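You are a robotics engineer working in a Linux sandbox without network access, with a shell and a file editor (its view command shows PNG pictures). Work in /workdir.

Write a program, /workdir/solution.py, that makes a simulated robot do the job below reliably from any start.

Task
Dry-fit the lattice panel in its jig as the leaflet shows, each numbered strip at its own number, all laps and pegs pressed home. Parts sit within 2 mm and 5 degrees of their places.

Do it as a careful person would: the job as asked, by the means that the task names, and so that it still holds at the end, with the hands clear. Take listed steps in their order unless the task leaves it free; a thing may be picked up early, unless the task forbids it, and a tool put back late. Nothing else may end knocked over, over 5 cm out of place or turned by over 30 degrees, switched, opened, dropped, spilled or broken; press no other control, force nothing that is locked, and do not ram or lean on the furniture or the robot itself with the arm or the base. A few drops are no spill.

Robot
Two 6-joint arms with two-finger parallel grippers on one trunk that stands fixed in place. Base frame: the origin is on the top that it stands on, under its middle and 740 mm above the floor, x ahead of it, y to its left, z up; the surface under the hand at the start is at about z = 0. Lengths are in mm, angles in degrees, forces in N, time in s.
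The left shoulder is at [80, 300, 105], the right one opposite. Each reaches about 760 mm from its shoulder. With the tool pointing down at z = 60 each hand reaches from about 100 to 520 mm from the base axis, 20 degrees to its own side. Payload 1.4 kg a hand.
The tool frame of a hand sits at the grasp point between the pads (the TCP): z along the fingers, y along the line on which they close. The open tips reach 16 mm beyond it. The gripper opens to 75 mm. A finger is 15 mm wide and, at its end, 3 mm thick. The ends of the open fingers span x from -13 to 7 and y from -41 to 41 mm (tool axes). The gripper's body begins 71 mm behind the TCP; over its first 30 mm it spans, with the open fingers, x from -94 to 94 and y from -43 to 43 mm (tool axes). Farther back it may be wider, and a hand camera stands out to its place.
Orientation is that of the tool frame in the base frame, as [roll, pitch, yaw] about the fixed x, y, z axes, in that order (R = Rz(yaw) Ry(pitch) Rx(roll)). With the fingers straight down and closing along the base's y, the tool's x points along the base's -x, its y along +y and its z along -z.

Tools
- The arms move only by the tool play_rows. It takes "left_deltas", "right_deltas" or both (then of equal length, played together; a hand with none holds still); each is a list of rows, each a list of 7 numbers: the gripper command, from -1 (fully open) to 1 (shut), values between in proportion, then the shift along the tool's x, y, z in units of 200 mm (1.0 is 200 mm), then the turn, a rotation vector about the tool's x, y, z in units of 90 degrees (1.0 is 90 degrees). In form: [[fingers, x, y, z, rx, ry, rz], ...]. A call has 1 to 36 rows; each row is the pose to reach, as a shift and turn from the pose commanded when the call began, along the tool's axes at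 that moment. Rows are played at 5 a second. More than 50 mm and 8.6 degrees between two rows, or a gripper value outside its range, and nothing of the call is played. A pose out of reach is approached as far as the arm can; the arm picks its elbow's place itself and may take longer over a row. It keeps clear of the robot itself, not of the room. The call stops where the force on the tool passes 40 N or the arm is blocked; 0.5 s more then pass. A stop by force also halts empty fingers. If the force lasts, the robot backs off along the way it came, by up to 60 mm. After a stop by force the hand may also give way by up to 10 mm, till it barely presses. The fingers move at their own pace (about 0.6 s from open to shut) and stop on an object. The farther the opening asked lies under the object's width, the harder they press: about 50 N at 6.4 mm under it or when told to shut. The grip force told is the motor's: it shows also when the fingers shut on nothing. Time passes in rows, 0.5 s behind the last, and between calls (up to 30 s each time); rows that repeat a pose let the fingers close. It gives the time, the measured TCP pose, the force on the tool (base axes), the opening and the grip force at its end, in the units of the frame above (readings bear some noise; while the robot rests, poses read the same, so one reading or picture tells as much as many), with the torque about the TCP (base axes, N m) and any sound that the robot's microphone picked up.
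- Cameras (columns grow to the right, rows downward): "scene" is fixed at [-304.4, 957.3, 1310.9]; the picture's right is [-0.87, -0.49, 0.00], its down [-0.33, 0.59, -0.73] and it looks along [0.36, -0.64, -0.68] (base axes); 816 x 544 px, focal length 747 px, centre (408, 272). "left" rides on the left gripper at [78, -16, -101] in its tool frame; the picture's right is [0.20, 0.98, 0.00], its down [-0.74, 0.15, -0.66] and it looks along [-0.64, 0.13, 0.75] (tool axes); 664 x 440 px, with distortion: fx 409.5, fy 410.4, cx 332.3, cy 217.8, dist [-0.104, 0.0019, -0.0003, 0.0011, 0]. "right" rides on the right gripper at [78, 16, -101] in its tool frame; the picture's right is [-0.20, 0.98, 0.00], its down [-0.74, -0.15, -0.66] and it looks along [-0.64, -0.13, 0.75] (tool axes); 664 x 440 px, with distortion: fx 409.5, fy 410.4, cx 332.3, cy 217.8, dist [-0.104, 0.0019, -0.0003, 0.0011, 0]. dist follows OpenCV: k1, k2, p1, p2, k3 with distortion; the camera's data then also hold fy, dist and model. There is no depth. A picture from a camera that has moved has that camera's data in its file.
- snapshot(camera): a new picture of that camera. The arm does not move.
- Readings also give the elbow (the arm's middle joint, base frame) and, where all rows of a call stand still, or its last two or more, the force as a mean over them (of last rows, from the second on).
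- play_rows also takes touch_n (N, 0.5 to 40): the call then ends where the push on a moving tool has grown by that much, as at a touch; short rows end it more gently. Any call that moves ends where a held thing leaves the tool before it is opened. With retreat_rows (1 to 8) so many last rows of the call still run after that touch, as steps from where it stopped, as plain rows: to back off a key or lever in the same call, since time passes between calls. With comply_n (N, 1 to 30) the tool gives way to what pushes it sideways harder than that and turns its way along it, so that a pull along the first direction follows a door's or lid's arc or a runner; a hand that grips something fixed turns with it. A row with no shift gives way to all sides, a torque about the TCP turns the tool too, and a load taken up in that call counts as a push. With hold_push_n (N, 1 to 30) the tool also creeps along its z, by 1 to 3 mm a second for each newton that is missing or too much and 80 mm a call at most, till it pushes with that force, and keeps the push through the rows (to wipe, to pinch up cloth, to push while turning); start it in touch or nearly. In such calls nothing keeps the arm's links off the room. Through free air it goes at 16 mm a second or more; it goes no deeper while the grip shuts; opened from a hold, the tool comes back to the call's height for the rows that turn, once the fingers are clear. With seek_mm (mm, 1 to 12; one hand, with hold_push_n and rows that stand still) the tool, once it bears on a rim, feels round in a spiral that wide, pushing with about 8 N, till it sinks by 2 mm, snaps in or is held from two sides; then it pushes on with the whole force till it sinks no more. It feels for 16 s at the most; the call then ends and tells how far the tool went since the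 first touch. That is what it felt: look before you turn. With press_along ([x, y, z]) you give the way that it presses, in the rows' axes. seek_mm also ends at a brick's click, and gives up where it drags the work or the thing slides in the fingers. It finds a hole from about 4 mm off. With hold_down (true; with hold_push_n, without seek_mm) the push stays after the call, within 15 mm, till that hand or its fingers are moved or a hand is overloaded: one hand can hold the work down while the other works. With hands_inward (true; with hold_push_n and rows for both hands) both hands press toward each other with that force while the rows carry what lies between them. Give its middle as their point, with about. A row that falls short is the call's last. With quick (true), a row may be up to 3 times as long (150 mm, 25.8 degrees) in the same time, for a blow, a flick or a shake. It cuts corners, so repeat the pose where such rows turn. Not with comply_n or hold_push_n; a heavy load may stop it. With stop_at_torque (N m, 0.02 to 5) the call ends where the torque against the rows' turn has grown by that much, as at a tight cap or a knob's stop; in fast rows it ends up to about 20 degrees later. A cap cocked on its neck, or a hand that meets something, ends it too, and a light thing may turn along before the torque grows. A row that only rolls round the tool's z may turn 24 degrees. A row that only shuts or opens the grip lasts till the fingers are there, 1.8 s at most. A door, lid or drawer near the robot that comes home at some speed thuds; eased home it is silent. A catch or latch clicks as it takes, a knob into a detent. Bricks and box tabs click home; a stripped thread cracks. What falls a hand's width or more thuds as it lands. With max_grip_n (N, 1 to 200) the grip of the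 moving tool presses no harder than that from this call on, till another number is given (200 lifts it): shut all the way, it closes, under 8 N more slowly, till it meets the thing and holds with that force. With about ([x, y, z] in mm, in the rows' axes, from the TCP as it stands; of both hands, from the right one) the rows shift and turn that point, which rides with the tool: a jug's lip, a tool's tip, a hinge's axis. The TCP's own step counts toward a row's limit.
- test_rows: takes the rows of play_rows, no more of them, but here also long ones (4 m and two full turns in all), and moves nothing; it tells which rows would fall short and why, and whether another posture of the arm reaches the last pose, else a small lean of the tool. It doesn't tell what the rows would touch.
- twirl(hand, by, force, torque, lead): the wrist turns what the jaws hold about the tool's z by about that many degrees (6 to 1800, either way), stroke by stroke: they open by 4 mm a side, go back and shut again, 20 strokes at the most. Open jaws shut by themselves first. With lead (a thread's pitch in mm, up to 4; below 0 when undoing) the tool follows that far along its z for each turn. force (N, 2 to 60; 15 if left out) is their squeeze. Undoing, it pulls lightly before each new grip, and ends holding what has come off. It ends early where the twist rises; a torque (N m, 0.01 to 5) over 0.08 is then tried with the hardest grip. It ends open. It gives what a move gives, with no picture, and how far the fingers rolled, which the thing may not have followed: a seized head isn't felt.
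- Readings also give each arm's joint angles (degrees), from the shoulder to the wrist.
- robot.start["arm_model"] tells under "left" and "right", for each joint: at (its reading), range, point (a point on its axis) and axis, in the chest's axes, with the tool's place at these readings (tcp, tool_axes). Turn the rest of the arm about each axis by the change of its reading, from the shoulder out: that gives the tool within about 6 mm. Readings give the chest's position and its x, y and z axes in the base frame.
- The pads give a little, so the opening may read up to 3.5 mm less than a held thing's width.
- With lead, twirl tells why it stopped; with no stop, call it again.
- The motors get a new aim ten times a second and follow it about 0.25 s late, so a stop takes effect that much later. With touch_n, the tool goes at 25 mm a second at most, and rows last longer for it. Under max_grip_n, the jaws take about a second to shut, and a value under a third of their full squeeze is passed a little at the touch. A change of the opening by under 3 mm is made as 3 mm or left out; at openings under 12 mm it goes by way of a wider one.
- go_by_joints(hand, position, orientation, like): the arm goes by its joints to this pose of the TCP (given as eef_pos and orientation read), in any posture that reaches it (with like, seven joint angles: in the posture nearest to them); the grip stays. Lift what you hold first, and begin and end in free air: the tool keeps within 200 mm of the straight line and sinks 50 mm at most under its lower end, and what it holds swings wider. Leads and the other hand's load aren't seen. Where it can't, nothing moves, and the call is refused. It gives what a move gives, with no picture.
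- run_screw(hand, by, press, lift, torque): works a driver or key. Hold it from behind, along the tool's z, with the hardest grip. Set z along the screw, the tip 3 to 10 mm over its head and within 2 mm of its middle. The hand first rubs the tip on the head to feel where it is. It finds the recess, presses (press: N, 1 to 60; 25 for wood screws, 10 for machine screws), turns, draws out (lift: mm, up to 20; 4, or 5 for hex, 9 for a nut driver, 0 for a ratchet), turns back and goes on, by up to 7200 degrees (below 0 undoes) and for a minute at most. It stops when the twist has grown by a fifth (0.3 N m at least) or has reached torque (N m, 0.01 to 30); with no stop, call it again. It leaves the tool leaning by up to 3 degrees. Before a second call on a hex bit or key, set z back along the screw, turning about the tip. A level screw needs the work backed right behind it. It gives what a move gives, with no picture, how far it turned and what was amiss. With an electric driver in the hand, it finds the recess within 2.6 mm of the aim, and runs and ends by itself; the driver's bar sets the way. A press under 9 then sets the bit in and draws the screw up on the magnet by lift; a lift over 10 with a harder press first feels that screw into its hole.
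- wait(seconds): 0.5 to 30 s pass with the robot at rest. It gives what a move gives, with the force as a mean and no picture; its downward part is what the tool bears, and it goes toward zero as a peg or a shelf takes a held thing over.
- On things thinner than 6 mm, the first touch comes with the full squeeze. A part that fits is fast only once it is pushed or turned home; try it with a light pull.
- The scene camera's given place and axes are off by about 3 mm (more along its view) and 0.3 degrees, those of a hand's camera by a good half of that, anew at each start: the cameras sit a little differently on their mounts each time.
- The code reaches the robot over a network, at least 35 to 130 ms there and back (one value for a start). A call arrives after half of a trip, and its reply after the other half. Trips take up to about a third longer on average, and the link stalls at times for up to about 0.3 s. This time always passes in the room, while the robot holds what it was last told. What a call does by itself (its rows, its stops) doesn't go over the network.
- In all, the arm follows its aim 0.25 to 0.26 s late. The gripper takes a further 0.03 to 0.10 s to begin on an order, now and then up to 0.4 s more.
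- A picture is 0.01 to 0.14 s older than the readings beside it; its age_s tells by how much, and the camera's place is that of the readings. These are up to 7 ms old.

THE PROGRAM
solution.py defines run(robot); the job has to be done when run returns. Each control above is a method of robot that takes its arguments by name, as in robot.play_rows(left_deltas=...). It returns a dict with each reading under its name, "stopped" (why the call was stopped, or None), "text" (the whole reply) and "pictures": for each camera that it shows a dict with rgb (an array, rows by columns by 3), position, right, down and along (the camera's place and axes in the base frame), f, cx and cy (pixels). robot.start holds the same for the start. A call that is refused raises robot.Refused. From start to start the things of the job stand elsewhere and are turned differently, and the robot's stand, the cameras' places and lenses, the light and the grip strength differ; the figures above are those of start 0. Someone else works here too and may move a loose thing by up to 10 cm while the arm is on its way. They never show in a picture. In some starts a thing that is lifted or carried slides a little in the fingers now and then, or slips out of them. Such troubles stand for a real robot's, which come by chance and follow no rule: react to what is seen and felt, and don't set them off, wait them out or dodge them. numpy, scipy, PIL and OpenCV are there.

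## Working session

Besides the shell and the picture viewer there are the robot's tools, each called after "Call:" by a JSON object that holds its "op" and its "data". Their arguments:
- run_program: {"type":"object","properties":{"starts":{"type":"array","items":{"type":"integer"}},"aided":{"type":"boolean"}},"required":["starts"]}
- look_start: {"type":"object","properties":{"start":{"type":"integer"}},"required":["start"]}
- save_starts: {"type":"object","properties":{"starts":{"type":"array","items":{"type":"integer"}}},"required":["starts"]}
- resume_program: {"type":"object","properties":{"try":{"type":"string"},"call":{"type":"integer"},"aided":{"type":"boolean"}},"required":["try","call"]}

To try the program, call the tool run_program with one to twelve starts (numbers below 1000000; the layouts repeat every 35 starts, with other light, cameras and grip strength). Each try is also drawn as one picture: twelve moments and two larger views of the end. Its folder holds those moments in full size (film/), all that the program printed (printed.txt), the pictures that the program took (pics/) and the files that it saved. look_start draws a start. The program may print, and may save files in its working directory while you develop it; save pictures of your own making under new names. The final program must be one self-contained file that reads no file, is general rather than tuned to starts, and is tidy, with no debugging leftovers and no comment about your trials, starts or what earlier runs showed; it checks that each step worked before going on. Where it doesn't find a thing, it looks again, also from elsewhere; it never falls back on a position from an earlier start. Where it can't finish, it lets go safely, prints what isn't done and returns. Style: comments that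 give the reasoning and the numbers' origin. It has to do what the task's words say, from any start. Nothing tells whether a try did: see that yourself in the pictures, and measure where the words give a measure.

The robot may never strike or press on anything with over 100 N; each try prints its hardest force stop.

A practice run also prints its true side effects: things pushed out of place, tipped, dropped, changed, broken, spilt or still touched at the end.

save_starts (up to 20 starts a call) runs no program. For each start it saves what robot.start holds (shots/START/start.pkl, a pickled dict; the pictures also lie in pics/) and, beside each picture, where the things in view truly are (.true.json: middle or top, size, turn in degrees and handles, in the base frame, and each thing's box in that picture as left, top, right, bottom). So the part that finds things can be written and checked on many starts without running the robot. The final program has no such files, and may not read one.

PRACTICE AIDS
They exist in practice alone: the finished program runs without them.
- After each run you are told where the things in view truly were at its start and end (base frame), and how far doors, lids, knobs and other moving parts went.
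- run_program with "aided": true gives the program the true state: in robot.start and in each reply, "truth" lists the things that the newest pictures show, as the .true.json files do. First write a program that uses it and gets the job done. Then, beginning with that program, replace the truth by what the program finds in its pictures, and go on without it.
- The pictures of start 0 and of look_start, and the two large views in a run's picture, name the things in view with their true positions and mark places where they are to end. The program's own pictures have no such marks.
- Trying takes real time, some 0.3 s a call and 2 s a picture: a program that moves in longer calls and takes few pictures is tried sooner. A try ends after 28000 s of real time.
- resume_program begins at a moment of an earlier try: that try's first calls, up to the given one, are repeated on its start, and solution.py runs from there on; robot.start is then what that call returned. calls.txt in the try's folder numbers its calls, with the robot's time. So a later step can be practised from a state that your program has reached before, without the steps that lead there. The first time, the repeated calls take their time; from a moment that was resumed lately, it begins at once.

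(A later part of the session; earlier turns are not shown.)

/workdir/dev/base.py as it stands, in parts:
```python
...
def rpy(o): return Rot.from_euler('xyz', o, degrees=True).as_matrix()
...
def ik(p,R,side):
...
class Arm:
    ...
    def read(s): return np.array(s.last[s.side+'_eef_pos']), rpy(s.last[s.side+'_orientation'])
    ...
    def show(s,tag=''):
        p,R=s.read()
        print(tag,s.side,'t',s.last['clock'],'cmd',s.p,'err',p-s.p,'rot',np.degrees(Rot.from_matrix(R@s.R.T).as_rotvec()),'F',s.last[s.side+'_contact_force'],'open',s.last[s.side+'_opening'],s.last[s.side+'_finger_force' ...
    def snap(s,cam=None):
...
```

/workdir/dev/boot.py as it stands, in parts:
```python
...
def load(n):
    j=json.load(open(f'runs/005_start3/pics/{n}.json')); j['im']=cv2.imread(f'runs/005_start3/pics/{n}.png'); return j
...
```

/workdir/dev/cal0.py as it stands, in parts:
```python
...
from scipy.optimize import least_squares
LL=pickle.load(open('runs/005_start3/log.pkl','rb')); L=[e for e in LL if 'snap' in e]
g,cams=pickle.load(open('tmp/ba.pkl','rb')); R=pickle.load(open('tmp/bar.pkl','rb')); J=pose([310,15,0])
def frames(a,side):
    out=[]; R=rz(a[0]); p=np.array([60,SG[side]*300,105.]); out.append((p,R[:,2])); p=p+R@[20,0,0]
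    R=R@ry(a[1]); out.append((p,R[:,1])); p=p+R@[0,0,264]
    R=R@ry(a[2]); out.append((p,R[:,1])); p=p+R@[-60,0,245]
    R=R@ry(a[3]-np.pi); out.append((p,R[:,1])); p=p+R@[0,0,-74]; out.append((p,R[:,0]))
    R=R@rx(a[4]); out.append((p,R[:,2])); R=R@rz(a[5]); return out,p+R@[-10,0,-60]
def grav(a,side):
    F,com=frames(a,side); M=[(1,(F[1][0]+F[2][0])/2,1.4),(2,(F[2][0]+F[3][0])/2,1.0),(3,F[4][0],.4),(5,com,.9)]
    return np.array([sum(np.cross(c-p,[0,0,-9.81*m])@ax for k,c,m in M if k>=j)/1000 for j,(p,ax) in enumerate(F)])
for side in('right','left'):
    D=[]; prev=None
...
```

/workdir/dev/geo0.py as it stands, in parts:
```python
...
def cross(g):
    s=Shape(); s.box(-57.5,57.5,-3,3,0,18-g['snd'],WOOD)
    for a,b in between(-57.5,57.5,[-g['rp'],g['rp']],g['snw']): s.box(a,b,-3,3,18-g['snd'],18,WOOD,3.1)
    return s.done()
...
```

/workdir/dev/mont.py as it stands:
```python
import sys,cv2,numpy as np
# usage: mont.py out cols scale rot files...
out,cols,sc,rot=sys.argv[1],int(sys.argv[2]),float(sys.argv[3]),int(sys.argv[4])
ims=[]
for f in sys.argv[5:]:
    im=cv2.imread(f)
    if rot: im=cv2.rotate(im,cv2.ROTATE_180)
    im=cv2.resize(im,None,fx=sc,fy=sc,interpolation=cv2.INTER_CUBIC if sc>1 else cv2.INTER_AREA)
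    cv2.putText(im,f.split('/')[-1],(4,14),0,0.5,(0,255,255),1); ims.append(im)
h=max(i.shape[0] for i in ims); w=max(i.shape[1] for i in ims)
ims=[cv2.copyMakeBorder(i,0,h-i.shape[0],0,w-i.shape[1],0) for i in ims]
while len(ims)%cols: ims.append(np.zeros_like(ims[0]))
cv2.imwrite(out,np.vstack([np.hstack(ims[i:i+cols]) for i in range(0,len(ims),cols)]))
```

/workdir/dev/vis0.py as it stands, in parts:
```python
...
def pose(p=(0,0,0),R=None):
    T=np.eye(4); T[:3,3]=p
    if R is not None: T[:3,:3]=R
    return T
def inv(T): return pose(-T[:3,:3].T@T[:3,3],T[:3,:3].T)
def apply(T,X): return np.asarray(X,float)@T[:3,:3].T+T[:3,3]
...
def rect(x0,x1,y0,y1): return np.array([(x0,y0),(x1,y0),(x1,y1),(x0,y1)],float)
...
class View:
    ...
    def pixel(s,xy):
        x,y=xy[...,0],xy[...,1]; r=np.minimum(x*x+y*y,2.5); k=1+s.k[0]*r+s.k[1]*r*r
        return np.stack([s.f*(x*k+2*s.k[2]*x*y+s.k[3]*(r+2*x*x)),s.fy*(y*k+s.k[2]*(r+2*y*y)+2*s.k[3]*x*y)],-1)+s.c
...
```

View /workdir/tmp/a.png

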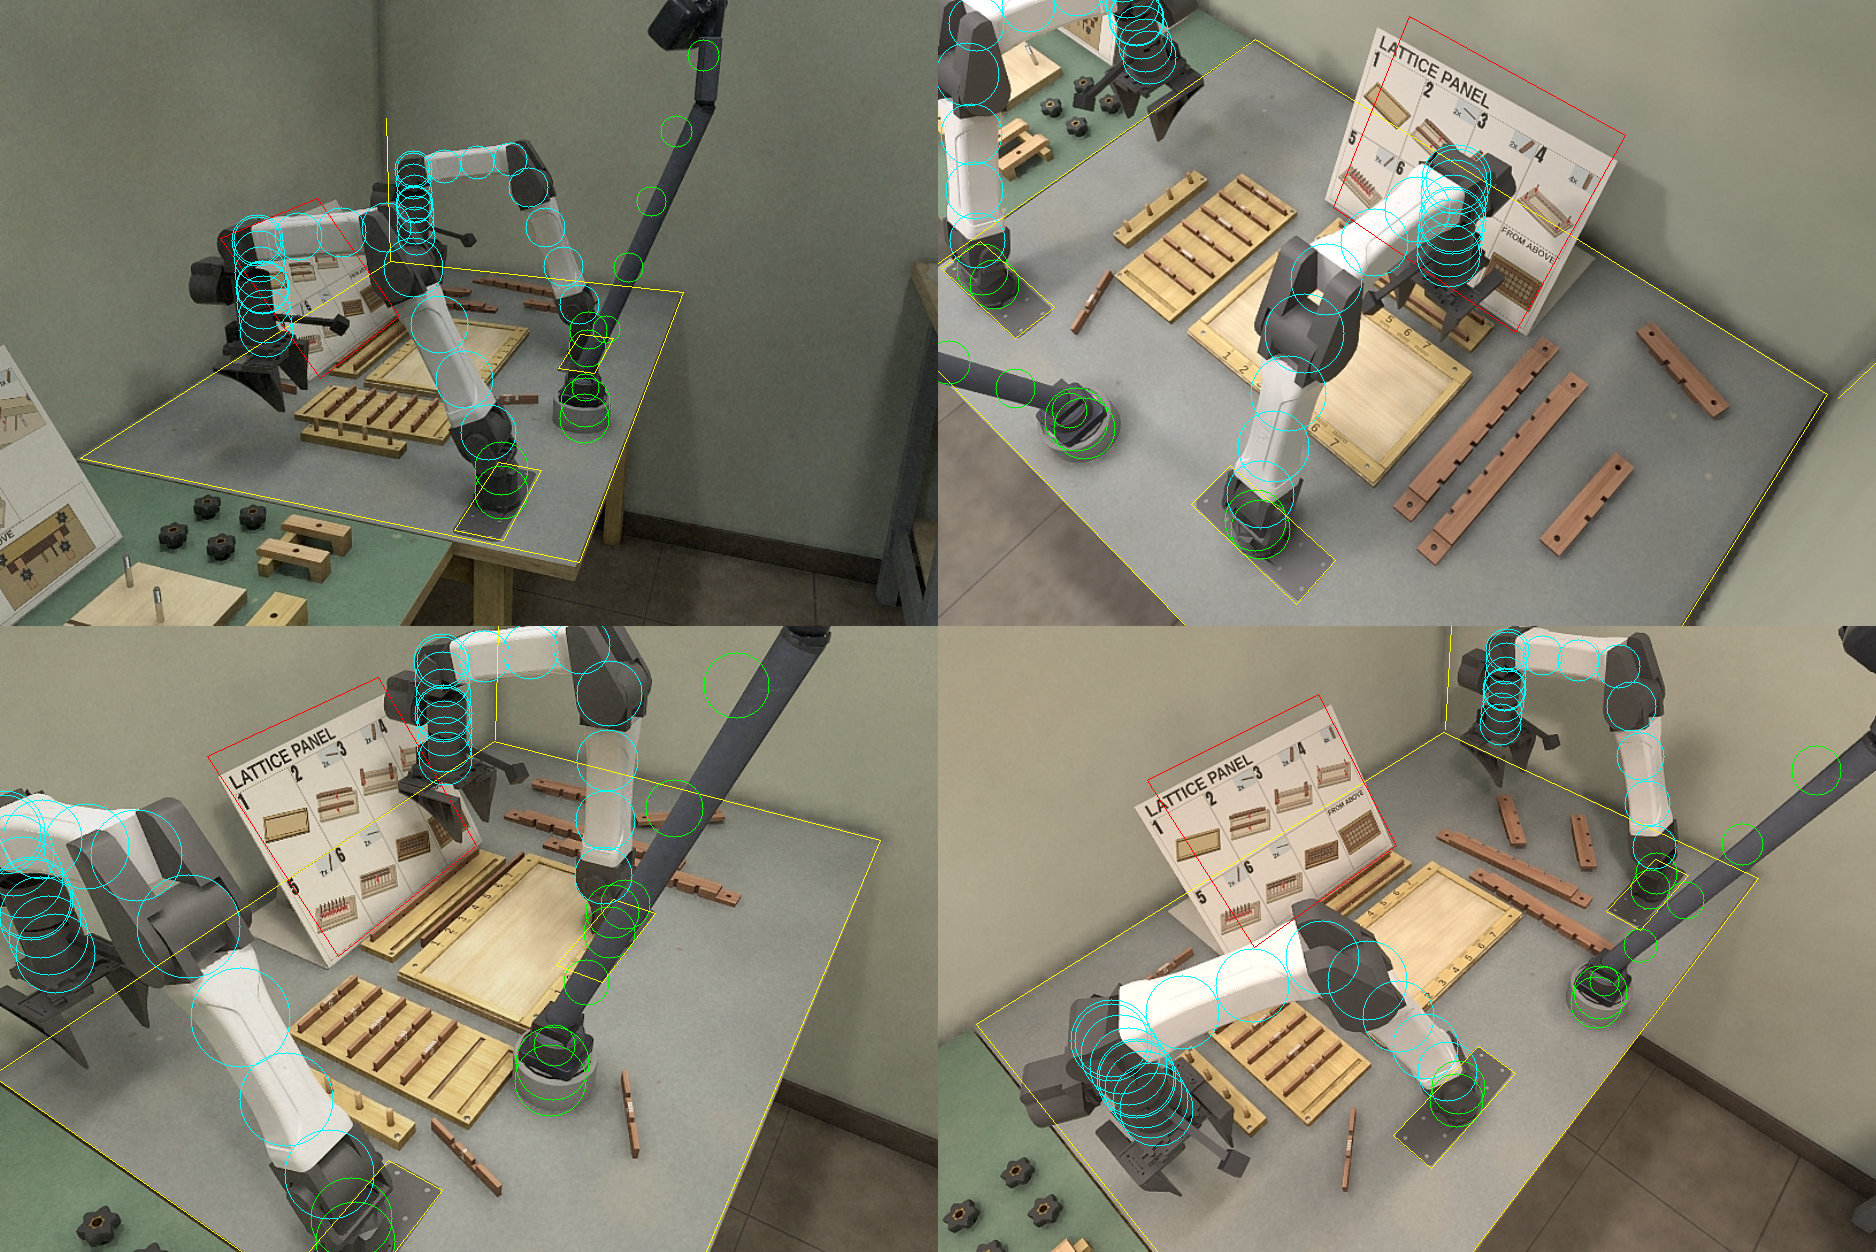

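```bash
cd /workdir && cat > /tmp/t.py <<'EOF'
exec(open('dev/base.py').read()); exec(open('dev/vis0.py').read())
JIG=pickle.load(open('tmp/jig.pkl','rb')); OFF={28:(0,0),17:(938,0),11:(0,626),4:(938,626)}
def ray(s,u,jig=True):
    v=View(pickle.load(open(f'shots/{s}/start.pkl','rb'))['pictures']['scene']); xy=((np.array(u)-OFF[s])/1.15-v.c)/v.f
    d=v.read[:3,:3]@np.r_[xy,1]; return v.read[:3,3]-(np.r_[JIG[s],0] if jig else 0),d/np.linalg.norm(d)
def tri(obs,jig=True):
    A=np.zeros((3,3)); b=np.zeros(3)
    for s,u in obs:
        o,d=ray(s,u,jig); P=np.eye(3)-np.outer(d,d); A+=P; b+=P@o
    return np.linalg.solve(A,b)
print('TL',tri([(17,(1378,29)),(4,(1134,803)),(11,(196,787))]),'TR',tri([(17,(1617,161)),(4,(1318,710))]))
print('BL',tri([(17,(1326,199)),(11,(330,968))]),'BR',tri([(17,(1530,337)),(4,(1399,843))]))
for s,u in [(28,(590,370)),(28,(703,103)),(28,(708,30)),(28,(650,30)),(11,(562,1020)),(11,(805,638)),(4,(1607,960)),(4,(1876,712))]:
    o,d=ray(s,u,False); print(s,o-d*o[1]/d[1])
for s,u,y in [(28,(193,280),296),(28,(215,258),296),(28,(215,303),296),(28,(345,325),280),(28,(335,313),280),(28,(348,337),280),(28,(228,238),296),(28,(243,365),296),(28,(430,230),296),(28,(385,203),296)]:
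    o,d=ray(s,u,False); print(s,u,o+d*(y-o[1])/d[1])
st=pickle.load(open('shots/28/start.pkl','rb')); print(st['left_eef_pos'],st['left_elbow']); print(st['arm_model']['left'])
EOF
OMP_NUM_THREADS=1 python3 /tmp/t.py
```

```text
TL [391.66 232.15 245.04] TR [ 413.11 -189.94  227.41]
BL [217.1  212.73  -3.42] BR [ 227.11 -209.89  -11.  ]
28 [-5.5  0.  93.9]
28 [-155.24    0.    551.25]
28 [-153.06    0.    655.22]
28 [-69.2    0.   654.49]
11 [ -6.46   0.   104.17]
11 [-159.36    0.    548.51]
4 [  7.92   0.   107.21]
4 [-138.71    0.    577.84]
28 (193, 280) [570.1  296.   284.52]
28 (215, 258) [524.84 296.   324.63]
28 (215, 303) [533.53 296.   250.69]
28 (345, 325) [315.8  280.   235.61]
28 (335, 313) [331.65 280.   252.91]
28 (348, 337) [311.76 280.   216.73]
28 (228, 238) [497.75 296.   358.58]
28 (243, 365) [492.82 296.   151.22]
28 (430, 230) [168.57 296.   398.88]
28 (385, 203) [235.14 296.   431.6 ]
[398.0, 295.7, 119.9] [193.0, 299.0, 343.0]
{'at': [0.44, 25.43, 0.0, 74.61, 80.71, 89.52, 0.4], 'range': [[-148.0, 173.0], [-88.0, 118.0], [0.0, 0.0], [2.0, 175.0], [-88.0, 88.0], [2.0, 178.0], [-118.0, 118.0]], 'point': [[60.0, 300.0, -40.9], [80.0, 299.8, 0.0], [80.0, 299.8, 0.0], [193.3, 298.9, 238.5], [445.0, 297.0, 254.8], [483.6, 296.7, 180.3], [443.6, 296.7, 145.6]], 'axis': [[0.0, 0.0, -1.0], [0.0077, 1.0, 0.0], [0.0, 0.0, 0.0], [0.0077, 1.0, 0.0], [0.0077, 1.0, 0.0], [0.9999, -0.0077, -0.0131], [0.0131, 0.0082, 0.9999]], 'slides': [False, False, False, False, False, False, False], 'tcp': [397.9, 295.7, 15.2], 'tool_axes': [[-0.9999, 0.0008, 0.0131], [0.0007, 1.0, -0.0082], [-0.0131, -0.0082, -0.9999]]}
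```

```bash
cd /workdir && cat > /tmp/t.py <<'EOF'
exec(open('dev/geo0.py').read())
ims=[]
for s,side in[(28,'left'),(11,'right'),(4,'right'),(17,'right'),(20,'left'),(5,'right')]:
    st=pickle.load(open(f'shots/{s}/start.pkl','rb')); v=View(st['pictures']['scene'])
    T=pose(st[side+'_eef_pos'],rpy(st[side+'_orientation'])); C=inv(v.read)@T
    def px(X): P=apply(C,X); return v.pixel(P[...,:2]/P[...,2:])
    c=px([-10,0,-80]); k=620/(330*v.f/C[2,3])
    M=np.array([[k,0,310-k*c[0]],[0,k,310-k*c[1]]])
    im=cv2.warpAffine((255*(v.rgb[...,::-1]/255)**.55).astype('u1'),M,(620,620),flags=cv2.INTER_CUBIC)
    def poly(X,col): cv2.polylines(im,[(px(np.array(X,float))*k+M[:,2]).astype('i4')],True,col,1)
    for q in(-1,1): poly([(0,q*37.5,16),(-48,q*37.5,-52),(5,q*37.5,-52)],(0,255,0))
    poly([(x,y,-71) for x,y in rect(-94,94,-43,43)],(0,255,255))
    poly([(0,0,0),(30,0,0)],(0,0,255))
    ims.append(im)
cv2.imwrite('tmp/a.png',np.vstack([np.hstack(ims[:3]),np.hstack(ims[3:])]))
EOF
OMP_NUM_THREADS=1 python3 /tmp/t.py
```

```text
(no output)
```

View /workdir/tmp/a.png

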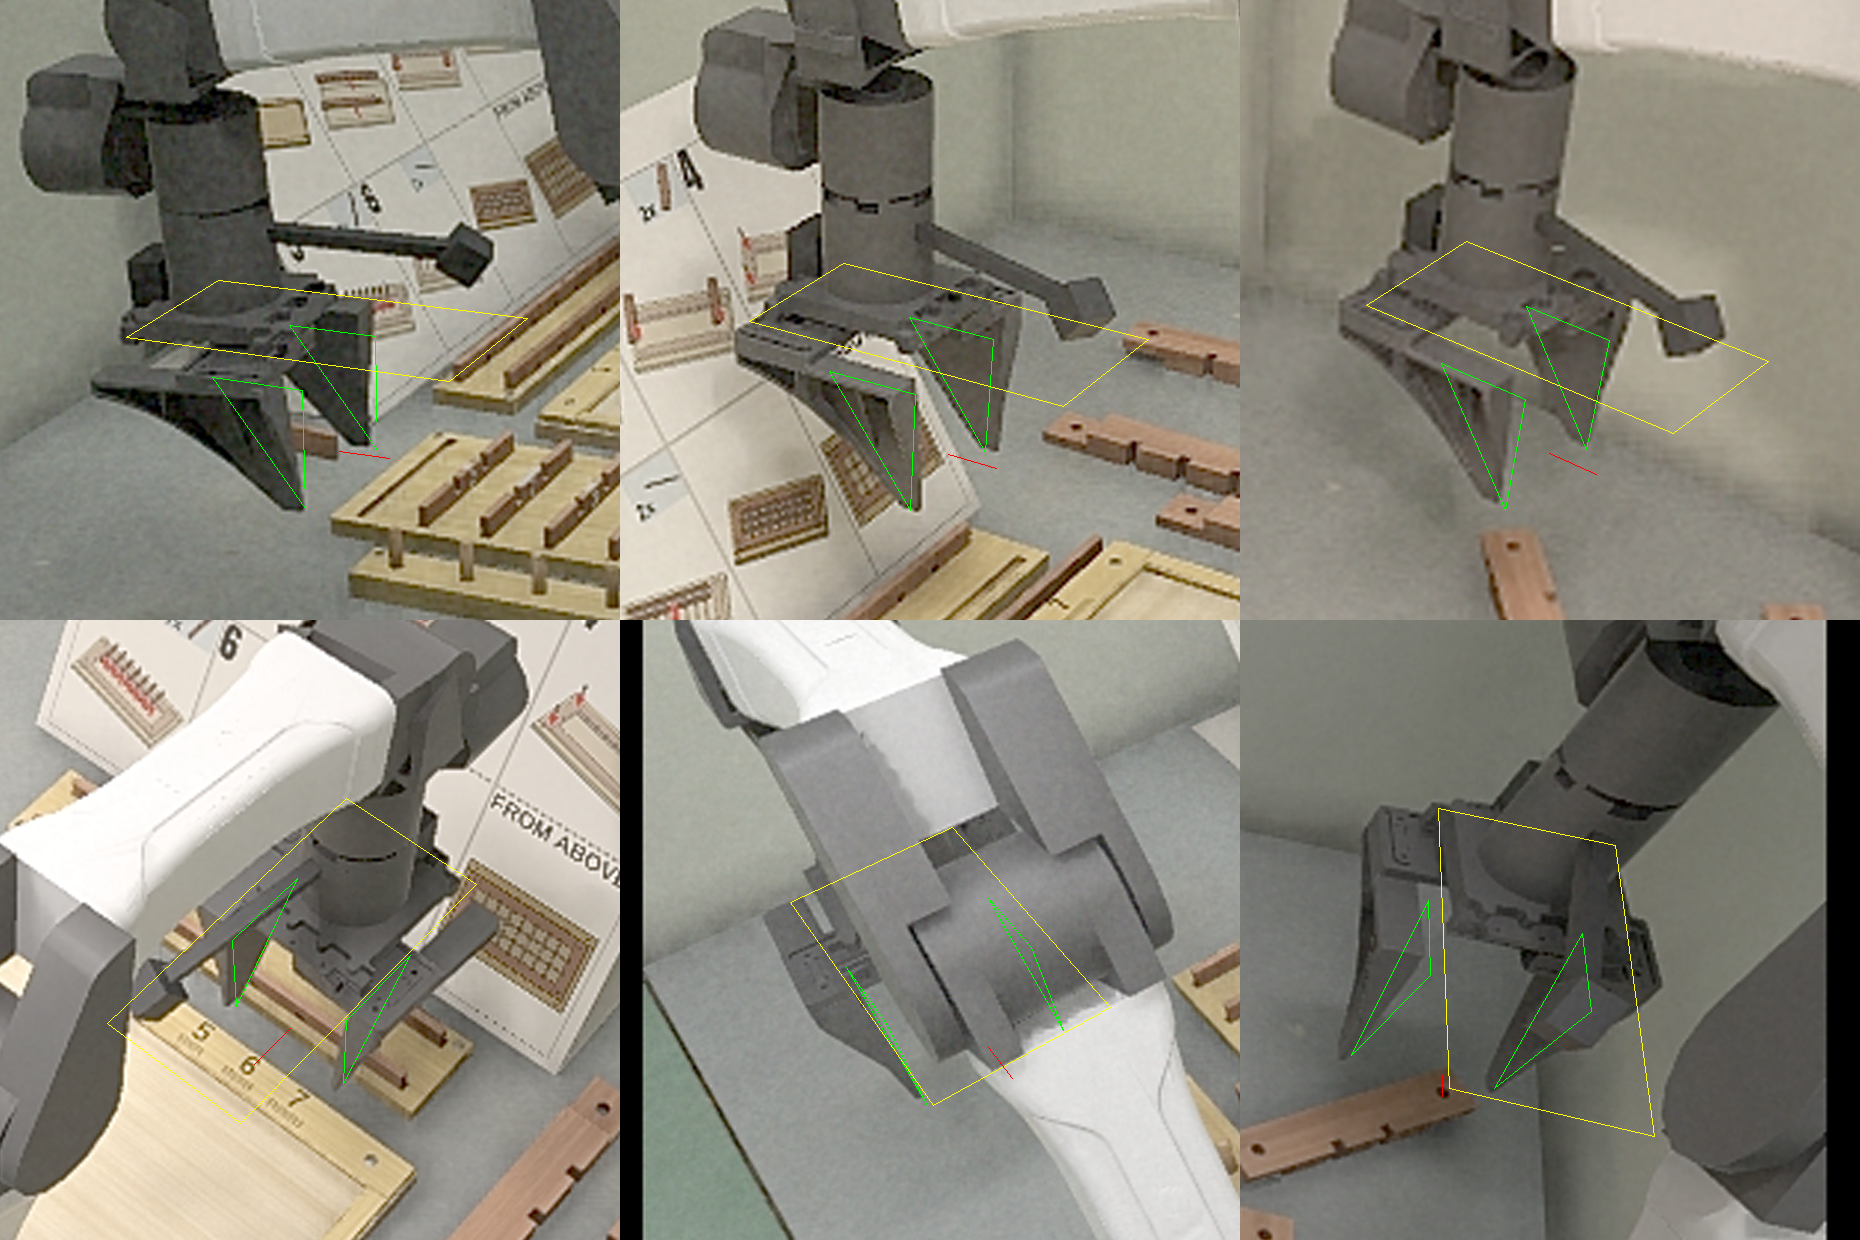

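```bash
cd /workdir
cat > /tmp/t.py <<'EOF'
exec(open('dev/geo0.py').read())
src=open('dev/cal0.py').read(); exec(src[src.index('def frames'):src.index('for side in')])
for run in('005_start3','006_start2','007_start2','008_start2'):
  LL=pickle.load(open(f'runs/{run}/log.pkl','rb'))
  for side in('right','left'):
    D=[]
    for e in LL:
        if e['side']!=side or 'snap' in e or e['rep']['stopped'] or e['kw']: continue
        r=e['rep']; a=ik(np.array(r[side+'_eef_pos']),rpy(r[side+'_orientation']),side); ac=ik(*e['cmd'][:2],side)
        F,_=frames(a,side); p=np.array(r[side+'_eef_pos']); J=np.array([np.r_[np.cross(ax,p-o)/1000,ax] for o,ax in F])
        tau=J@np.r_[r[side+'_contact_force'],r[side+'_ft_torque']]
        D.append(np.r_[a-ac,tau,grav(a,side)])
    D=np.array(D)
    if len(D)<20: continue
    print(run,side,len(D))
    for j in range(6):
        A=np.c_[D[:,j],np.ones(len(D)),D[:,12+j]]; x=np.linalg.lstsq(A,D[:,6+j],rcond=1e-6)[0]; print('  ',j,x,(D[:,6+j]-A@x).std().round(3),'err deg mean/sd',np.degrees(D[:,j]).mean().round(2),np.degrees(D[:,j]).std().round(2))
EOF
OMP_NUM_THREADS=1 python3 /tmp/t.py; OMP_NUM_THREADS=1 python3 dev/cal0.py | grep -A1 -E "base|track"
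```

```text
005_start3 right 31
   0 [ 1.07 -0.01  0.  ] 0.169 err deg mean/sd -0.05 0.37
   1 [-6.43 -0.01  0.  ] 0.241 err deg mean/sd 0.09 0.59
   2 [13.49  1.03 -0.23] 0.49 err deg mean/sd -0.06 0.72
   3 [-3.13 -0.03  0.37] 0.367 err deg mean/sd -0.02 0.43
   4 [-2.41 -0.01  0.38] 0.097 err deg mean/sd 0.05 0.29
   5 [0.78 0.01 0.6 ] 0.054 err deg mean/sd 0.07 0.48
005_start3 left 33
   0 [ 3.87 -0.03  0.  ] 0.204 err deg mean/sd 0.08 0.39
   1 [-8.95 -0.1   0.02] 0.174 err deg mean/sd -0.1 0.54
   2 [23.53  2.38 -0.52] 0.348 err deg mean/sd 0.08 0.6
   3 [-8.93  0.08 -0.44] 0.284 err deg mean/sd 0.08 0.34
   4 [-1.83  0.01 -0.01] 0.085 err deg mean/sd -0.03 0.46
   5 [ 1.85 -0.    0.16] 0.047 err deg mean/sd 0.01 0.43
 tracking 0 [-0.02 -0.21  0.  ] 0.304 tau 0.0 0.0
 tracking 1 [-0.14 -0.51  0.04] 0.376 tau 5.68 2.45
 tracking 2 [-5.23 -0.19  1.15] 0.657 tau 4.46 0.16
 tracking 3 [ 0.02 -0.23 -0.37] 0.377 tau 0.05 0.18
 tracking 4 [-0.01 -0.26  0.22] 0.126 tau -0.0 0.12
 tracking 5 [ 0.09 -0.38 -4.82] 0.314 tau 0.0 0.01
off cost 322 mad [0.69 0.97 1.37 0.2  0.32 0.22] 
--
+base cost 43 mad [0.45 0.31 0.25 0.05 0.05 0.06] 
     [-1.23  0.32  0.24  0.9   3.4   3.78] [ 0.    0.04 -0.09  0.89  0.96 -0.08] [-0.13 -0.03 -0.02 -0.04 -0.04 -0.03] [ 0.5   0.91 -1.49 -0.14  0.02 -0.02] [ 3.69 -1.34 -5.19 -0.31 -0.82  0.18]
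--
 tracking 0 [ 0.08 -0.23  0.  ] 0.341 tau 0.0 0.0
 tracking 1 [-0.08 -0.44 -0.  ] 0.281 tau 5.45 2.04
 tracking 2 [-0.25 -0.45  0.08] 0.369 tau 4.45 0.18
 tracking 3 [ 0.05 -0.2  -0.17] 0.261 tau 0.03 0.18
 tracking 4 [-0.04 -0.41  0.43] 0.133 tau 0.02 0.15
 tracking 5 [ 0.01 -0.3  -9.17] 0.316 tau -0.0 0.01
off cost 295 mad [2.25 1.82 1.37 0.26 0.32 0.18] 
--
+base cost 48 mad [0.26 0.37 0.23 0.05 0.06 0.03] 
     [-0.69  0.15 -0.19 -1.24  1.95  2.16] [-0.    0.04  0.08  0.54  0.71  0.25] [-0.13 -0.04 -0.03 -0.05 -0.08 -0.03] [-1.04 -0.69  0.73 -0.08  0.1   0.1 ] [-2.38 -0.86  0.15 -0.08 -0.64  0.17]Traceback (most recent call last):
  File "/tmp/t.py", line 4, in <module>
    LL=pickle.load(open(f'runs/{run}/log.pkl','rb'))
                   ~~~~^^^^^^^^^^^^^^^^^^^^^^^^^^^^
FileNotFoundError: [Errno 2] No such file or directory: 'runs/007_start2/log.pkl'
```

```bash
cd /workdir && python3 -c "
import pickle,numpy as np
np.set_printoptions(precision=2,suppress=True,linewidth=200)
o=pickle.load(open('runs/008_start2/out.pkl','rb'))
for k in (0,1): print(k); print(np.array(o[k])[::2][:,[k,3,4,5,6,12,7,13,8,14,9,15]])
print(np.array(o['vert'])[:,[3,4,5,12,13,14,15,16,17]])
"; cat dev/e3.py; sed -n 1,12p runs/007_start2/printed.txt | cut -c1-200
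```

```text
0
[[ 0.   -1.5   1.2   0.4  -0.    0.12  0.    0.39 -0.   -0.54 -0.    0.74]
 [ 0.8  -1.3   0.8   0.3  -0.06  0.02  0.16  0.49 -0.2  -0.54  0.05  0.74]
 [ 1.6  -0.6   0.5   0.1  -0.11 -0.08  0.31  0.49 -0.41 -0.54  0.09  0.64]
 [ 2.4  -0.5   0.3   0.   -0.17 -0.08  0.47  0.49 -0.61 -0.54  0.14  0.64]
 [ 3.2  -0.1   0.4   0.3  -0.22 -0.08  0.63  0.49 -0.82 -0.64  0.19  0.64]
 [ 4.   -0.1   0.6   0.   -0.28 -0.08  0.79  0.59 -1.03 -0.64  0.24  0.54]
 [ 4.8   1.4   1.2  -0.3  -0.33 -0.08  0.94  0.79 -1.23 -0.94  0.29  0.64]
 [ 5.6   3.7   1.2   0.5  -0.39 -0.28  1.1   1.09 -1.44 -1.44  0.34  0.64]
 [ 6.4   3.7   1.3   0.3  -0.44 -0.28  1.26  1.09 -1.65 -1.44  0.39  0.64]
 [ 7.2   4.5   1.4   0.7  -0.5  -0.28  1.42  1.09 -1.86 -1.54  0.44  0.64]
 [ 8.    6.3   1.5   1.   -0.55 -0.38  1.58  1.29 -2.07 -1.94  0.49  0.64]
 [ 8.8   6.4   1.1   1.   -0.61 -0.38  1.74  1.29 -2.28 -1.94  0.54  0.64]
 [ 9.6   7.    1.7   0.6  -0.66 -0.38  1.9   1.49 -2.49 -2.14  0.6   0.64]
 [10.4   7.    1.7   0.6  -0.71 -0.38  2.06  1.49 -2.7  -2.14  0.65  0.64]
 [11.2   9.5   2.4   0.9  -0.77 -0.38  2.21  1.99 -2.92 -2.84  0.7   0.74]
 [12.    9.4   2.4   1.   -0.82 -0.38  2.37  1.99 -3.13 -2.84  0.75  0.74]
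 [11.2   9.3   2.7   1.   -0.77 -0.38  2.21  1.99 -2.92 -2.84  0.7   0.74]
 [10.4   9.2   2.9   1.   -0.71 -0.28  2.06  1.99 -2.7  -2.84  0.65  0.74]
 [ 9.6   9.3   2.6   1.1  -0.66 -0.38  1.9   1.99 -2.49 -2.84  0.6   0.74]
 [ 8.8   9.2   2.3   1.1  -0.61 -0.38  1.74  1.99 -2.28 -2.84  0.54  0.74]
 [ 8.    9.2   2.7   0.8  -0.55 -0.28  1.58  1.99 -2.07 -2.84  0.49  0.74]
 [ 7.2   9.2   2.7   0.8  -0.5  -0.28  1.42  1.99 -1.86 -2.84  0.44  0.74]
 [ 6.4   7.5   2.5  -0.3  -0.44 -0.28  1.26  1.99 -1.65 -2.44  0.39  0.74]
 [ 5.6   6.1   1.6  -1.6  -0.39 -0.28  1.1   1.89 -1.44 -2.04  0.34  0.64]
 [ 4.8   5.6   1.5  -1.3  -0.33 -0.28  0.94  1.79 -1.23 -1.94  0.29  0.74]
 [ 4.    5.2   1.1  -1.3  -0.28 -0.28  0.79  1.69 -1.03 -1.84  0.24  0.74]
 [ 3.2   3.5   1.   -1.1  -0.22 -0.28  0.63  1.29 -0.82 -1.34  0.19  0.54]
 [ 2.4   2.9   0.1  -2.   -0.17 -0.28  0.47  1.19 -0.61 -1.04  0.14  0.44]
 [ 1.6   2.9   0.3  -2.1  -0.11 -0.28  0.31  1.19 -0.41 -1.04  0.09  0.44]
 [ 0.8   1.5   0.6  -1.7  -0.06 -0.18  0.16  0.99 -0.2  -0.74  0.05  0.34]
 [ 0.    1.2   0.6  -1.5  -0.   -0.18  0.    0.89 -0.   -0.74 -0.    0.34]]
1
[[ 0.    1.2   0.6  -1.5  -0.   -0.18  0.    0.89 -0.   -0.74 -0.    0.34]
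 [ 0.8   1.2   0.6  -1.5   0.12 -0.18  0.07  0.89 -0.1  -0.74  0.02  0.34]
 [ 1.6   0.3   1.   -2.4   0.24  0.02  0.15  0.89 -0.19 -0.44  0.04  0.24]
 [ 2.4  -0.9   1.8  -2.3   0.36  0.22  0.22  0.69 -0.29 -0.34  0.07  0.24]
 [ 3.2  -0.9   1.8  -2.3   0.48  0.22  0.3   0.69 -0.38 -0.34  0.09  0.24]
 [ 4.   -1.6   3.   -2.2   0.6   0.42  0.37  0.69 -0.48 -0.34  0.11  0.34]
 [ 4.8  -1.8   3.5  -2.3   0.72  0.52  0.45  0.79 -0.58 -0.34  0.13  0.34]
 [ 5.6  -1.4   5.8  -1.6   0.84  0.82  0.52  0.79 -0.68 -0.54  0.16  0.24]
 [ 6.4  -1.6   6.   -1.5   0.96  0.92  0.6   0.79 -0.78 -0.54  0.18  0.24]
 [ 7.2  -1.6   5.9  -1.4   1.08  0.92  0.67  0.79 -0.88 -0.54  0.2   0.24]
 [ 8.   -2.3   6.9  -1.6   1.2   1.02  0.75  0.79 -0.98 -0.54  0.23  0.24]
 [ 8.8  -2.4   7.4  -1.4   1.32  1.22  0.83  0.79 -1.08 -0.54  0.25  0.24]
 [ 9.6  -3.2   8.6  -1.5   1.43  1.42  0.9   0.69 -1.18 -0.54  0.28  0.34]
 [10.4  -3.5   9.7  -1.5   1.55  1.62  0.98  0.79 -1.28 -0.54  0.3   0.24]
 [11.2  -2.6  10.4  -0.5   1.67  1.62  1.06  0.79 -1.38 -0.84  0.32  0.34]
 [12.   -2.5  10.8  -0.5   1.79  1.62  1.14  0.79 -1.49 -0.84  0.35  0.34]
 [11.2  -2.6  10.6  -0.4   1.67  1.62  1.06  0.79 -1.38 -0.84  0.32  0.34]
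 [10.4  -2.6  10.6  -0.5   1.55  1.62  0.98  0.79 -1.28 -0.84  0.3   0.34]
 [ 9.6  -2.2  10.2  -0.5   1.43  1.52  0.9   0.79 -1.18 -0.84  0.28  0.24]
 [ 8.8  -2.2  10.1  -0.5   1.32  1.52  0.83  0.79 -1.08 -0.84  0.25  0.24]
 [ 8.   -2.2  10.1  -0.5   1.2   1.52  0.75  0.79 -0.98 -0.84  0.23  0.24]
 [ 7.2  -2.2   9.4  -0.5   1.08  1.42  0.67  0.79 -0.88 -0.84  0.2   0.34]
 [ 6.4  -2.    9.   -0.5   0.96  1.32  0.6   0.79 -0.78 -0.84  0.18  0.34]
 [ 5.6  -1.3   7.7  -0.8   0.84  1.12  0.52  0.79 -0.68 -0.84  0.16  0.34]
 [ 4.8  -1.    7.2  -0.8   0.72  1.02  0.45  0.79 -0.58 -0.84  0.13  0.34]
 [ 4.   -0.6   6.6  -0.7   0.6   0.92  0.37  0.79 -0.48 -0.74  0.11  0.24]
 [ 3.2  -0.5   6.2  -0.8   0.48  0.82  0.3   0.69 -0.38 -0.74  0.09  0.24]
 [ 2.4  -0.3   5.   -0.8   0.36  0.62  0.22  0.79 -0.29 -0.74  0.07  0.24]
 [ 1.6   0.1   4.7  -1.    0.24  0.62  0.15  0.79 -0.19 -0.74  0.04  0.24]
 [ 0.8  -0.2   3.4  -2.    0.12  0.42  0.07  0.79 -0.1  -0.44  0.02  0.14]
 [ 0.    0.1   2.7  -2.   -0.    0.32  0.    0.69 -0.   -0.44 -0.    0.14]]
[[ 0.2   1.6   2.8   0.12 -0.01 -0.74  0.54  0.2  -0.12]
 [-0.4   1.3   2.    0.12 -0.01 -0.44  0.44  0.2  -0.12]
 [-0.2   1.9   2.3   0.22 -0.01 -0.54  0.54  0.2  -0.22]
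 [-0.1   2.    3.    0.22 -0.01 -0.74  0.64  0.2  -0.22]
 [-0.3   1.6   2.4   0.12 -0.01 -0.64  0.64  0.2  -0.22]
 [ 0.2   1.4   2.2   0.12 -0.01 -0.54  0.44  0.2  -0.12]
 [-0.6   1.9   1.2   0.22 -0.01 -0.34  0.34  0.2  -0.12]
 [ 0.5   1.7   3.4   0.12 -0.01 -0.74  0.64  0.2  -0.12]
 [-0.2   1.4   1.8   0.12 -0.01 -0.44  0.34  0.2  -0.12]
 [-1.9   1.1   1.3   0.22 -0.01 -0.14  0.44  0.2  -0.12]]
def run(robot):
    L=Arm(robot,'left'); R=Arm(robot,'right')
    for A in (R,L):
        A.sync(A.p+[0,0,5],A.R)
        A.go([400,A.p[1],125],down())
        A.go([220,-185,70],down(0)) if A is R else A.go([300,330,100],down(0))
        for g in (-1,-.5,0,.5,.8,1):
            A.go(g=g,hold=4); A.show(); A.snap()
        A.go(g=-1)
    dump()
steps
0.00 [ 0.09  0.43 -0.52  0.76  0.46  0.11] [1.7 1.3 0.4]
0.25 [ 0.06  0.38 -0.08  0.56  0.47  0.15] [1.8 0.4 0.5]
0.50 [0.59 0.36 0.47 0.43 0.51 0.21] [ 0.3  0.  -0.7]
0.75 [0.83 0.41 0.71 0.64 0.54 0.37] [1.4 1.3 0.4]
1.00 [0.98 0.49 0.66 0.89 0.75 0.72] [-1.5 -1.2  0.8]
1.25 [1.02 0.92 0.95 1.26 1.12 1.08] [-1.  -0.5 -0.9]
1.50 [1.41 1.09 1.12 1.33 1.04 1.09] [-0.2  0.   0.5]
1.75 [1.52 1.2  1.8  1.33 1.36 1.59] [ 0.9  0.  -0.2]
2.00 [1.66 1.31 1.78 1.72 1.67 1.75] [-0.7  1.  -0.1]
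1.75 [1.59 1.39 1.94 1.58 1.68 1.73] [ 0.  -0.2 -0.6]
1.50 [1.39 1.35 1.98 1.48 1.57 1.82] [-0.9  0.4 -0.3]
```

```bash
mkdir -p /workdir/src && cd /workdir && cat > src/a_geometry.py <<'EOF'
"""Dry-fits the lattice panel: stiles, rails, pegs, numbered cross strips, long strips.

Lengths are in mm, angles in degrees, forces in N. The world frame is the jig's: its origin lies
on the bench under the jig's middle, y runs along the stiles toward number 1, and z is up.
"""
import itertools

import cv2
import numpy as np
from scipy.optimize import linear_sum_assignment
from scipy.spatial import ConvexHull
from scipy.spatial.transform import Rotation

# ------------------------------------------------------------------------------------------------
# Poses (4 x 4 matrices; all helpers also take stacks of them)
# ------------------------------------------------------------------------------------------------

X, Y, Z = range(3)
norm = np.linalg.norm


def pose(place=(0, 0, 0), axes=np.eye(3)):
    place = np.asarray(place, float)
    T = np.zeros(np.broadcast_shapes(place.shape[:-1], np.shape(axes)[:-2]) + (4, 4))
    T[..., :3, :3], T[..., :3, 3], T[..., 3, 3] = axes, place, 1
    return T


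def shift(x=0, y=0, z=0):
    return pose(np.stack(np.broadcast_arrays(x, y, z), -1))


def turn(axis, degrees):
    c, s = np.cos(np.radians(degrees)), np.sin(np.radians(degrees))
    i, j = (axis + 1) % 3, (axis + 2) % 3
    T = np.zeros(np.shape(c) + (4, 4))
    T[..., i, i], T[..., i, j], T[..., j, i], T[..., j, j] = c, -s, s, c
    T[..., axis, axis] = T[..., 3, 3] = 1
    return T


def inv(T):
    axes = np.swapaxes(T[..., :3, :3], -1, -2)
    return pose(-(axes @ T[..., :3, 3:])[..., 0], axes)


def apply(T, points):
    """Maps points (N x 3) by a pose, or by each pose of a stack."""
    moved = np.asarray(points, float) @ np.swapaxes(T[..., :3, :3], -1, -2)
    return moved + (T[:3, 3] if T.ndim == 2 else T[..., None, :3, 3])


def twist(x):
    """The pose of a shift x[:3] and a rotation vector x[3:]."""
    x = np.asarray(x, float)
    axes = Rotation.from_rotvec(np.radians(x[..., 3:]).reshape(-1, 3)).as_matrix()
    return pose(x[..., :3], axes.reshape(x.shape[:-1] + (3, 3)))


def untwist(T):
    vector = Rotation.from_matrix(T[..., :3, :3].reshape(-1, 3, 3)).as_rotvec(degrees=True)
    return np.concatenate([T[..., :3, 3], vector.reshape(T.shape[:-2] + (3,))], -1)


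def variances(*deviations):
    return np.diag(np.square(deviations, dtype=float))


EOF
cat > src/b_things.py <<'EOF'
# ------------------------------------------------------------------------------------------------
# The kit and the room. All sizes were measured in pictures from the robot's cameras.
# ------------------------------------------------------------------------------------------------

BENCH, PINE, PLY, WOOD, DOWEL, INK, STEEL, HOLE, BLACK, PAPER = range(10)
COLOURS = np.array([(100, 104, 102), (178, 152, 88), (182, 165, 128), (135, 90, 68),
                    (160, 120, 82), (100, 84, 40), (125, 125, 112), (45, 30, 24), (50, 50, 48),
                    (170, 170, 160)], float)

PITCH = 36        # of the lattice
TALLY = 3.7       # from one tally bar to the next, on the jig and on the strips
FLOOR = 12        # the jig's floor
FENCE = 18        # top of its fences
FRAME = 28        # top of stiles and rails in the jig
POCKET = (83.5, 173.5)
BENCH_AREA = (-395, 425, -600, 600)


class Shape:
    """Convex pieces to draw, points on their edges to measure, and blocks to keep clear of."""

    def __init__(self):
        self.pieces, self.blocks = [], []
        self.corners = np.zeros((0, 3))
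        self.edges = np.zeros((0, 7))  # point, direction, material if it outlines a flat mark

    def hull(self, corners, material):
        corners = np.asarray(corners, float)
        planes = np.unique(ConvexHull(corners).equations.round(6), axis=0)
        self.pieces.append((corners, planes, material))
        self.corners = np.vstack([self.corners, corners])

    def line(self, a, b, step=3.1, mark=-1):
        a, b = np.array(a, float), np.array(b, float)
        count = max(1, round(norm(b - a) / step))
        rows = [np.r_[a + (b - a) * (k + .5) / count, (b - a) / norm(b - a), mark]
                for k in range(count)]
        self.edges = np.vstack([self.edges, rows])

    def loft(self, rings, material, step=3.1):
        """A convex piece through polygons of equally many corners."""
        self.hull(np.vstack(rings), material)
        for ring in rings:
            for a, b in zip(ring, np.roll(ring, 1, 0)):
                self.line(a, b, step)
        for lower, upper in zip(rings, rings[1:]):
            for a, b in zip(lower, upper):
                self.line(a, b, step)

    def box(self, xs, ys, zs, material, step=3.1):
        outline = [(xs[0], ys[0]), (xs[1], ys[0]), (xs[1], ys[1]), (xs[0], ys[1])]
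        self.loft([[(x, y, z) for x, y in outline] for z in zs], material, step)

    def disc(self, x, y, z, radius, material):
        rim = circle(radius, z) + (x, y, 0)
        for a, b in zip(rim, np.roll(rim, 1, 0)):
            self.line(a, b, mark=material)


def circle(radius, z):
    angles = np.radians(np.arange(0, 360, 30))
    return np.c_[radius * 1.02 * np.cos(angles), radius * 1.02 * np.sin(angles), np.full(12, z)]


def lands(half, cuts, width):
    """The stretches of -half..half that are left between cuts of that width."""
    ends = [-half] + [cut + side * width / 2 for cut in cuts for side in (-1, 1)] + [half]
    return list(zip(ends[::2], ends[1::2]))


def block(xs, ys, zs):
    """An obstacle: pose of its middle, half sizes, and a radius that it is blown up by."""
    return pose(np.mean([xs, ys, zs], 1)), np.ptp([xs, ys, zs], axis=1) / 2, 0


def capsule(a, b, radius):
    a, b = np.array(a, float), np.array(b, float)
    axes = np.linalg.svd((b - a)[None])[2].T
    return pose((a + b) / 2, axes), np.array([norm(b - a) / 2, 0, 0]), radius


NUMBER_Y = {n: (4 - n) * PITCH for n in range(1, 8)}
CROSS_SLOTS = [shift(25 + 41 * k, 290, 7) @ turn(Z, 90) for k in range(-3, 4)]
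LONG_SLOTS = [shift(170 + 19 * k, 0, 7) @ turn(Z, 90) for k in (-1, 1)]
PEG_SLOTS = [shift(25 + 45 * k, 405, 5) for k in (-1.5, -.5, .5, 1.5)]


def jig_shape():
    shape = Shape()
    base = (-111.5, 111.5), (-189.5, 189.5), (0, FLOOR)
    shape.box(*base, PLY, 6)
    shape.blocks.append(block(*base))
    for side in (-1, 1):
        for axis, outer, half in ((X, 109.5, 187.5), (Y, 187.5, POCKET[X])):
            inner = POCKET[axis]  # with a lead-in chamfer, 1.6 wide and 2.1 high
            profile = np.array([(inner, FLOOR), (outer, FLOOR), (outer, FENCE),
                                (inner + 1.6, FENCE), (inner, FENCE - 2.1)]) * (side, 1)
            shape.loft([np.insert(profile, 1 - axis, end, 1) for end in (-half, half)], PINE, 5)
            spans = [(side * inner, side * outer), (-half, half)][::1 - 2 * axis]
            shape.blocks.append(block(*spans, (FLOOR, FENCE)))
        for y in (-165.2, 165.2):
            shape.disc(side * 97.5, y, FENCE, 3.6, STEEL)
        for number, middle in NUMBER_Y.items():
            for y in middle + TALLY * (np.arange(number) - (number - 1) / 2):
                shape.line((side * 87, y, FENCE), (side * 92, y, FENCE), 2.5, INK)
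    return shape


def rack_shape(slots, half_x, half_y, half_slot):
    """A board of 12 mm with slots along y, 7.5 wide and 5 deep."""
    shape = Shape()
    x, y = np.mean(slots, 0)[:2, 3]
    xs = (x - half_x, x + half_x)
    shape.box(xs, (y - half_y, y + half_y), (0, 7), PINE, 6)
    shape.blocks.append(block(xs, (y - half_y, y + half_y), (0, 12)))
    for a, b in lands(half_x, [slot[0, 3] - x for slot in slots], 7.5):
        shape.box((x + a, x + b), (y - half_slot, y + half_slot), (7, 12), PINE, 6)
    for side in (-1, 1):
        shape.box(xs, (y + side * half_slot, y + side * half_y), (7, 12), PINE, 6)
    return shape


def peg_block_shape():
    shape = Shape()
    spans = (-65, 115), (389, 421), (0, 16)
    shape.box(*spans, PINE, 4)
    shape.blocks.append(block(*spans))
    return shape


def leaflet_shape():
    """The leaflet leans back behind the long strips. It only hides things and is in the way."""
    shape = Shape()
    shape.hull([(x, y, z) for x, z in ((212, 0), (390, 260), (425, 260), (425, 0))
                for y in (-220, 220)], PAPER)
    face = shift(215) @ turn(Y, 36) @ shift(60, 0, 150)
    shape.blocks.append((face, np.array([60, 218, 155]), 0))
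    return shape


def room_shape():
    shape = Shape()
    far = (-2000, 2000)
    shape.blocks = [block(far, far, (-200, 0)),                 # the bench
                    block((428, 900), far, far),                # the wall behind the leaflet
                    block(far, (-1200, -608), far),             # the wall beside the loose parts
                    block((-220, 430), (625, 1500), (0, 50)),   # the kit on the next table
                    block((200, 430), (690, 1500), (0, 260))]   # and its leaflet
    return shape


def frame_shape(half, shoulder, notches, lap):
    """A stile or rail: 32 x 16, notches 7 deep on its +y side, a half lap at each end."""
    shape = Shape()
    shape.box((-shoulder, shoulder), (-16, 9), (0, 16), WOOD)
    for xs in lands(shoulder, notches, 7.2):
        shape.box(xs, (9, 16), (0, 16), WOOD)
    for side in (-1, 1):
        shape.box((side * shoulder, side * half), (-16, 16), lap, WOOD)
        shape.disc(side * (half - 16), 0, lap[1], 4.1, HOLE)
    return shape


def strip_shape(half, notches, back, teeth):
    """A strip of 6 x 18 on edge: unbroken over the heights of back, notched over those of teeth."""
    shape = Shape()
    shape.box((-half, half), (-3, 3), back, WOOD)
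    for xs in lands(half, notches, 6.8):
        shape.box(xs, (-3, 3), teeth, WOOD)
    return shape


def peg_shape():
    shape = Shape()
    shape.loft([circle(2.8, 0), circle(4, 1.5), circle(4, 33.5), circle(2.8, 35)], DOWEL)
    return shape


class Kind:
    """A kind of part. Its frame lies under its middle, with x along its length.

    holds: where along x the fingers find unbroken sides; depth: how far down they may reach
    before a rack or fence is in the way; alike: the turns that leave the part as it was.
    """

    def __init__(self, name, count, shape, holds, depth, alike):
        self.name, self.count, self.shape = name, count, shape
        self.holds, self.depth, self.alike = holds, depth, alike
        self.length, self.width, self.height = np.ptp(shape.corners, axis=0)
        shape.blocks.append(block(*zip(shape.corners.min(0), shape.corners.max(0))))


SEVEN, TWO = sorted(NUMBER_Y.values()), (-PITCH / 2, PITCH / 2)
STILE = Kind('stile', 2, frame_shape(173, 140.6, SEVEN, (0, 8)),
             (-90, -54, -18, 18, 54, 90), 8, turn(Z, [0]))
RAIL = Kind('rail', 2, frame_shape(83, 50.4, TWO, (8, 16)), (-36, 0, 36), 8, turn(Z, [0]))
PEG = Kind('peg', 4, peg_shape(), (0,), 14, turn(Z, np.arange(0, 360, 15)))
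CROSS = Kind('cross strip', 7, strip_shape(57.5, TWO, (0, 8.7), (8.7, 18)),
             (-34, -5, 0, 5, 34), 10.5, turn(Z, [0, 180]))
LONG = Kind('long strip', 2, strip_shape(147.5, SEVEN, (9.3, 18), (0, 9.3)),
            (-90, -54, -18, 18, 54, 90), 10.5, turn(Z, [0, 180]))
KINDS = (STILE, RAIL, PEG, CROSS, LONG)
SLOTS = {CROSS: CROSS_SLOTS, LONG: LONG_SLOTS, PEG: PEG_SLOTS}

FIXTURE = [(shape, pose()) for shape in (
    jig_shape(), rack_shape(CROSS_SLOTS, 140, 66, 59.5), rack_shape(LONG_SLOTS, 30, 162, 149.5),
    peg_block_shape())]
LEAFLET, ROOM = (leaflet_shape(), pose()), (room_shape(), pose())


EOF
python3 dev/mont.py tmp/a.png 3 0.95 1 $(ls runs/005_start3/pics/*_left.png | sed -n '3p;8p;12p;20p;26p;30p')
```

```text
(no output)
```

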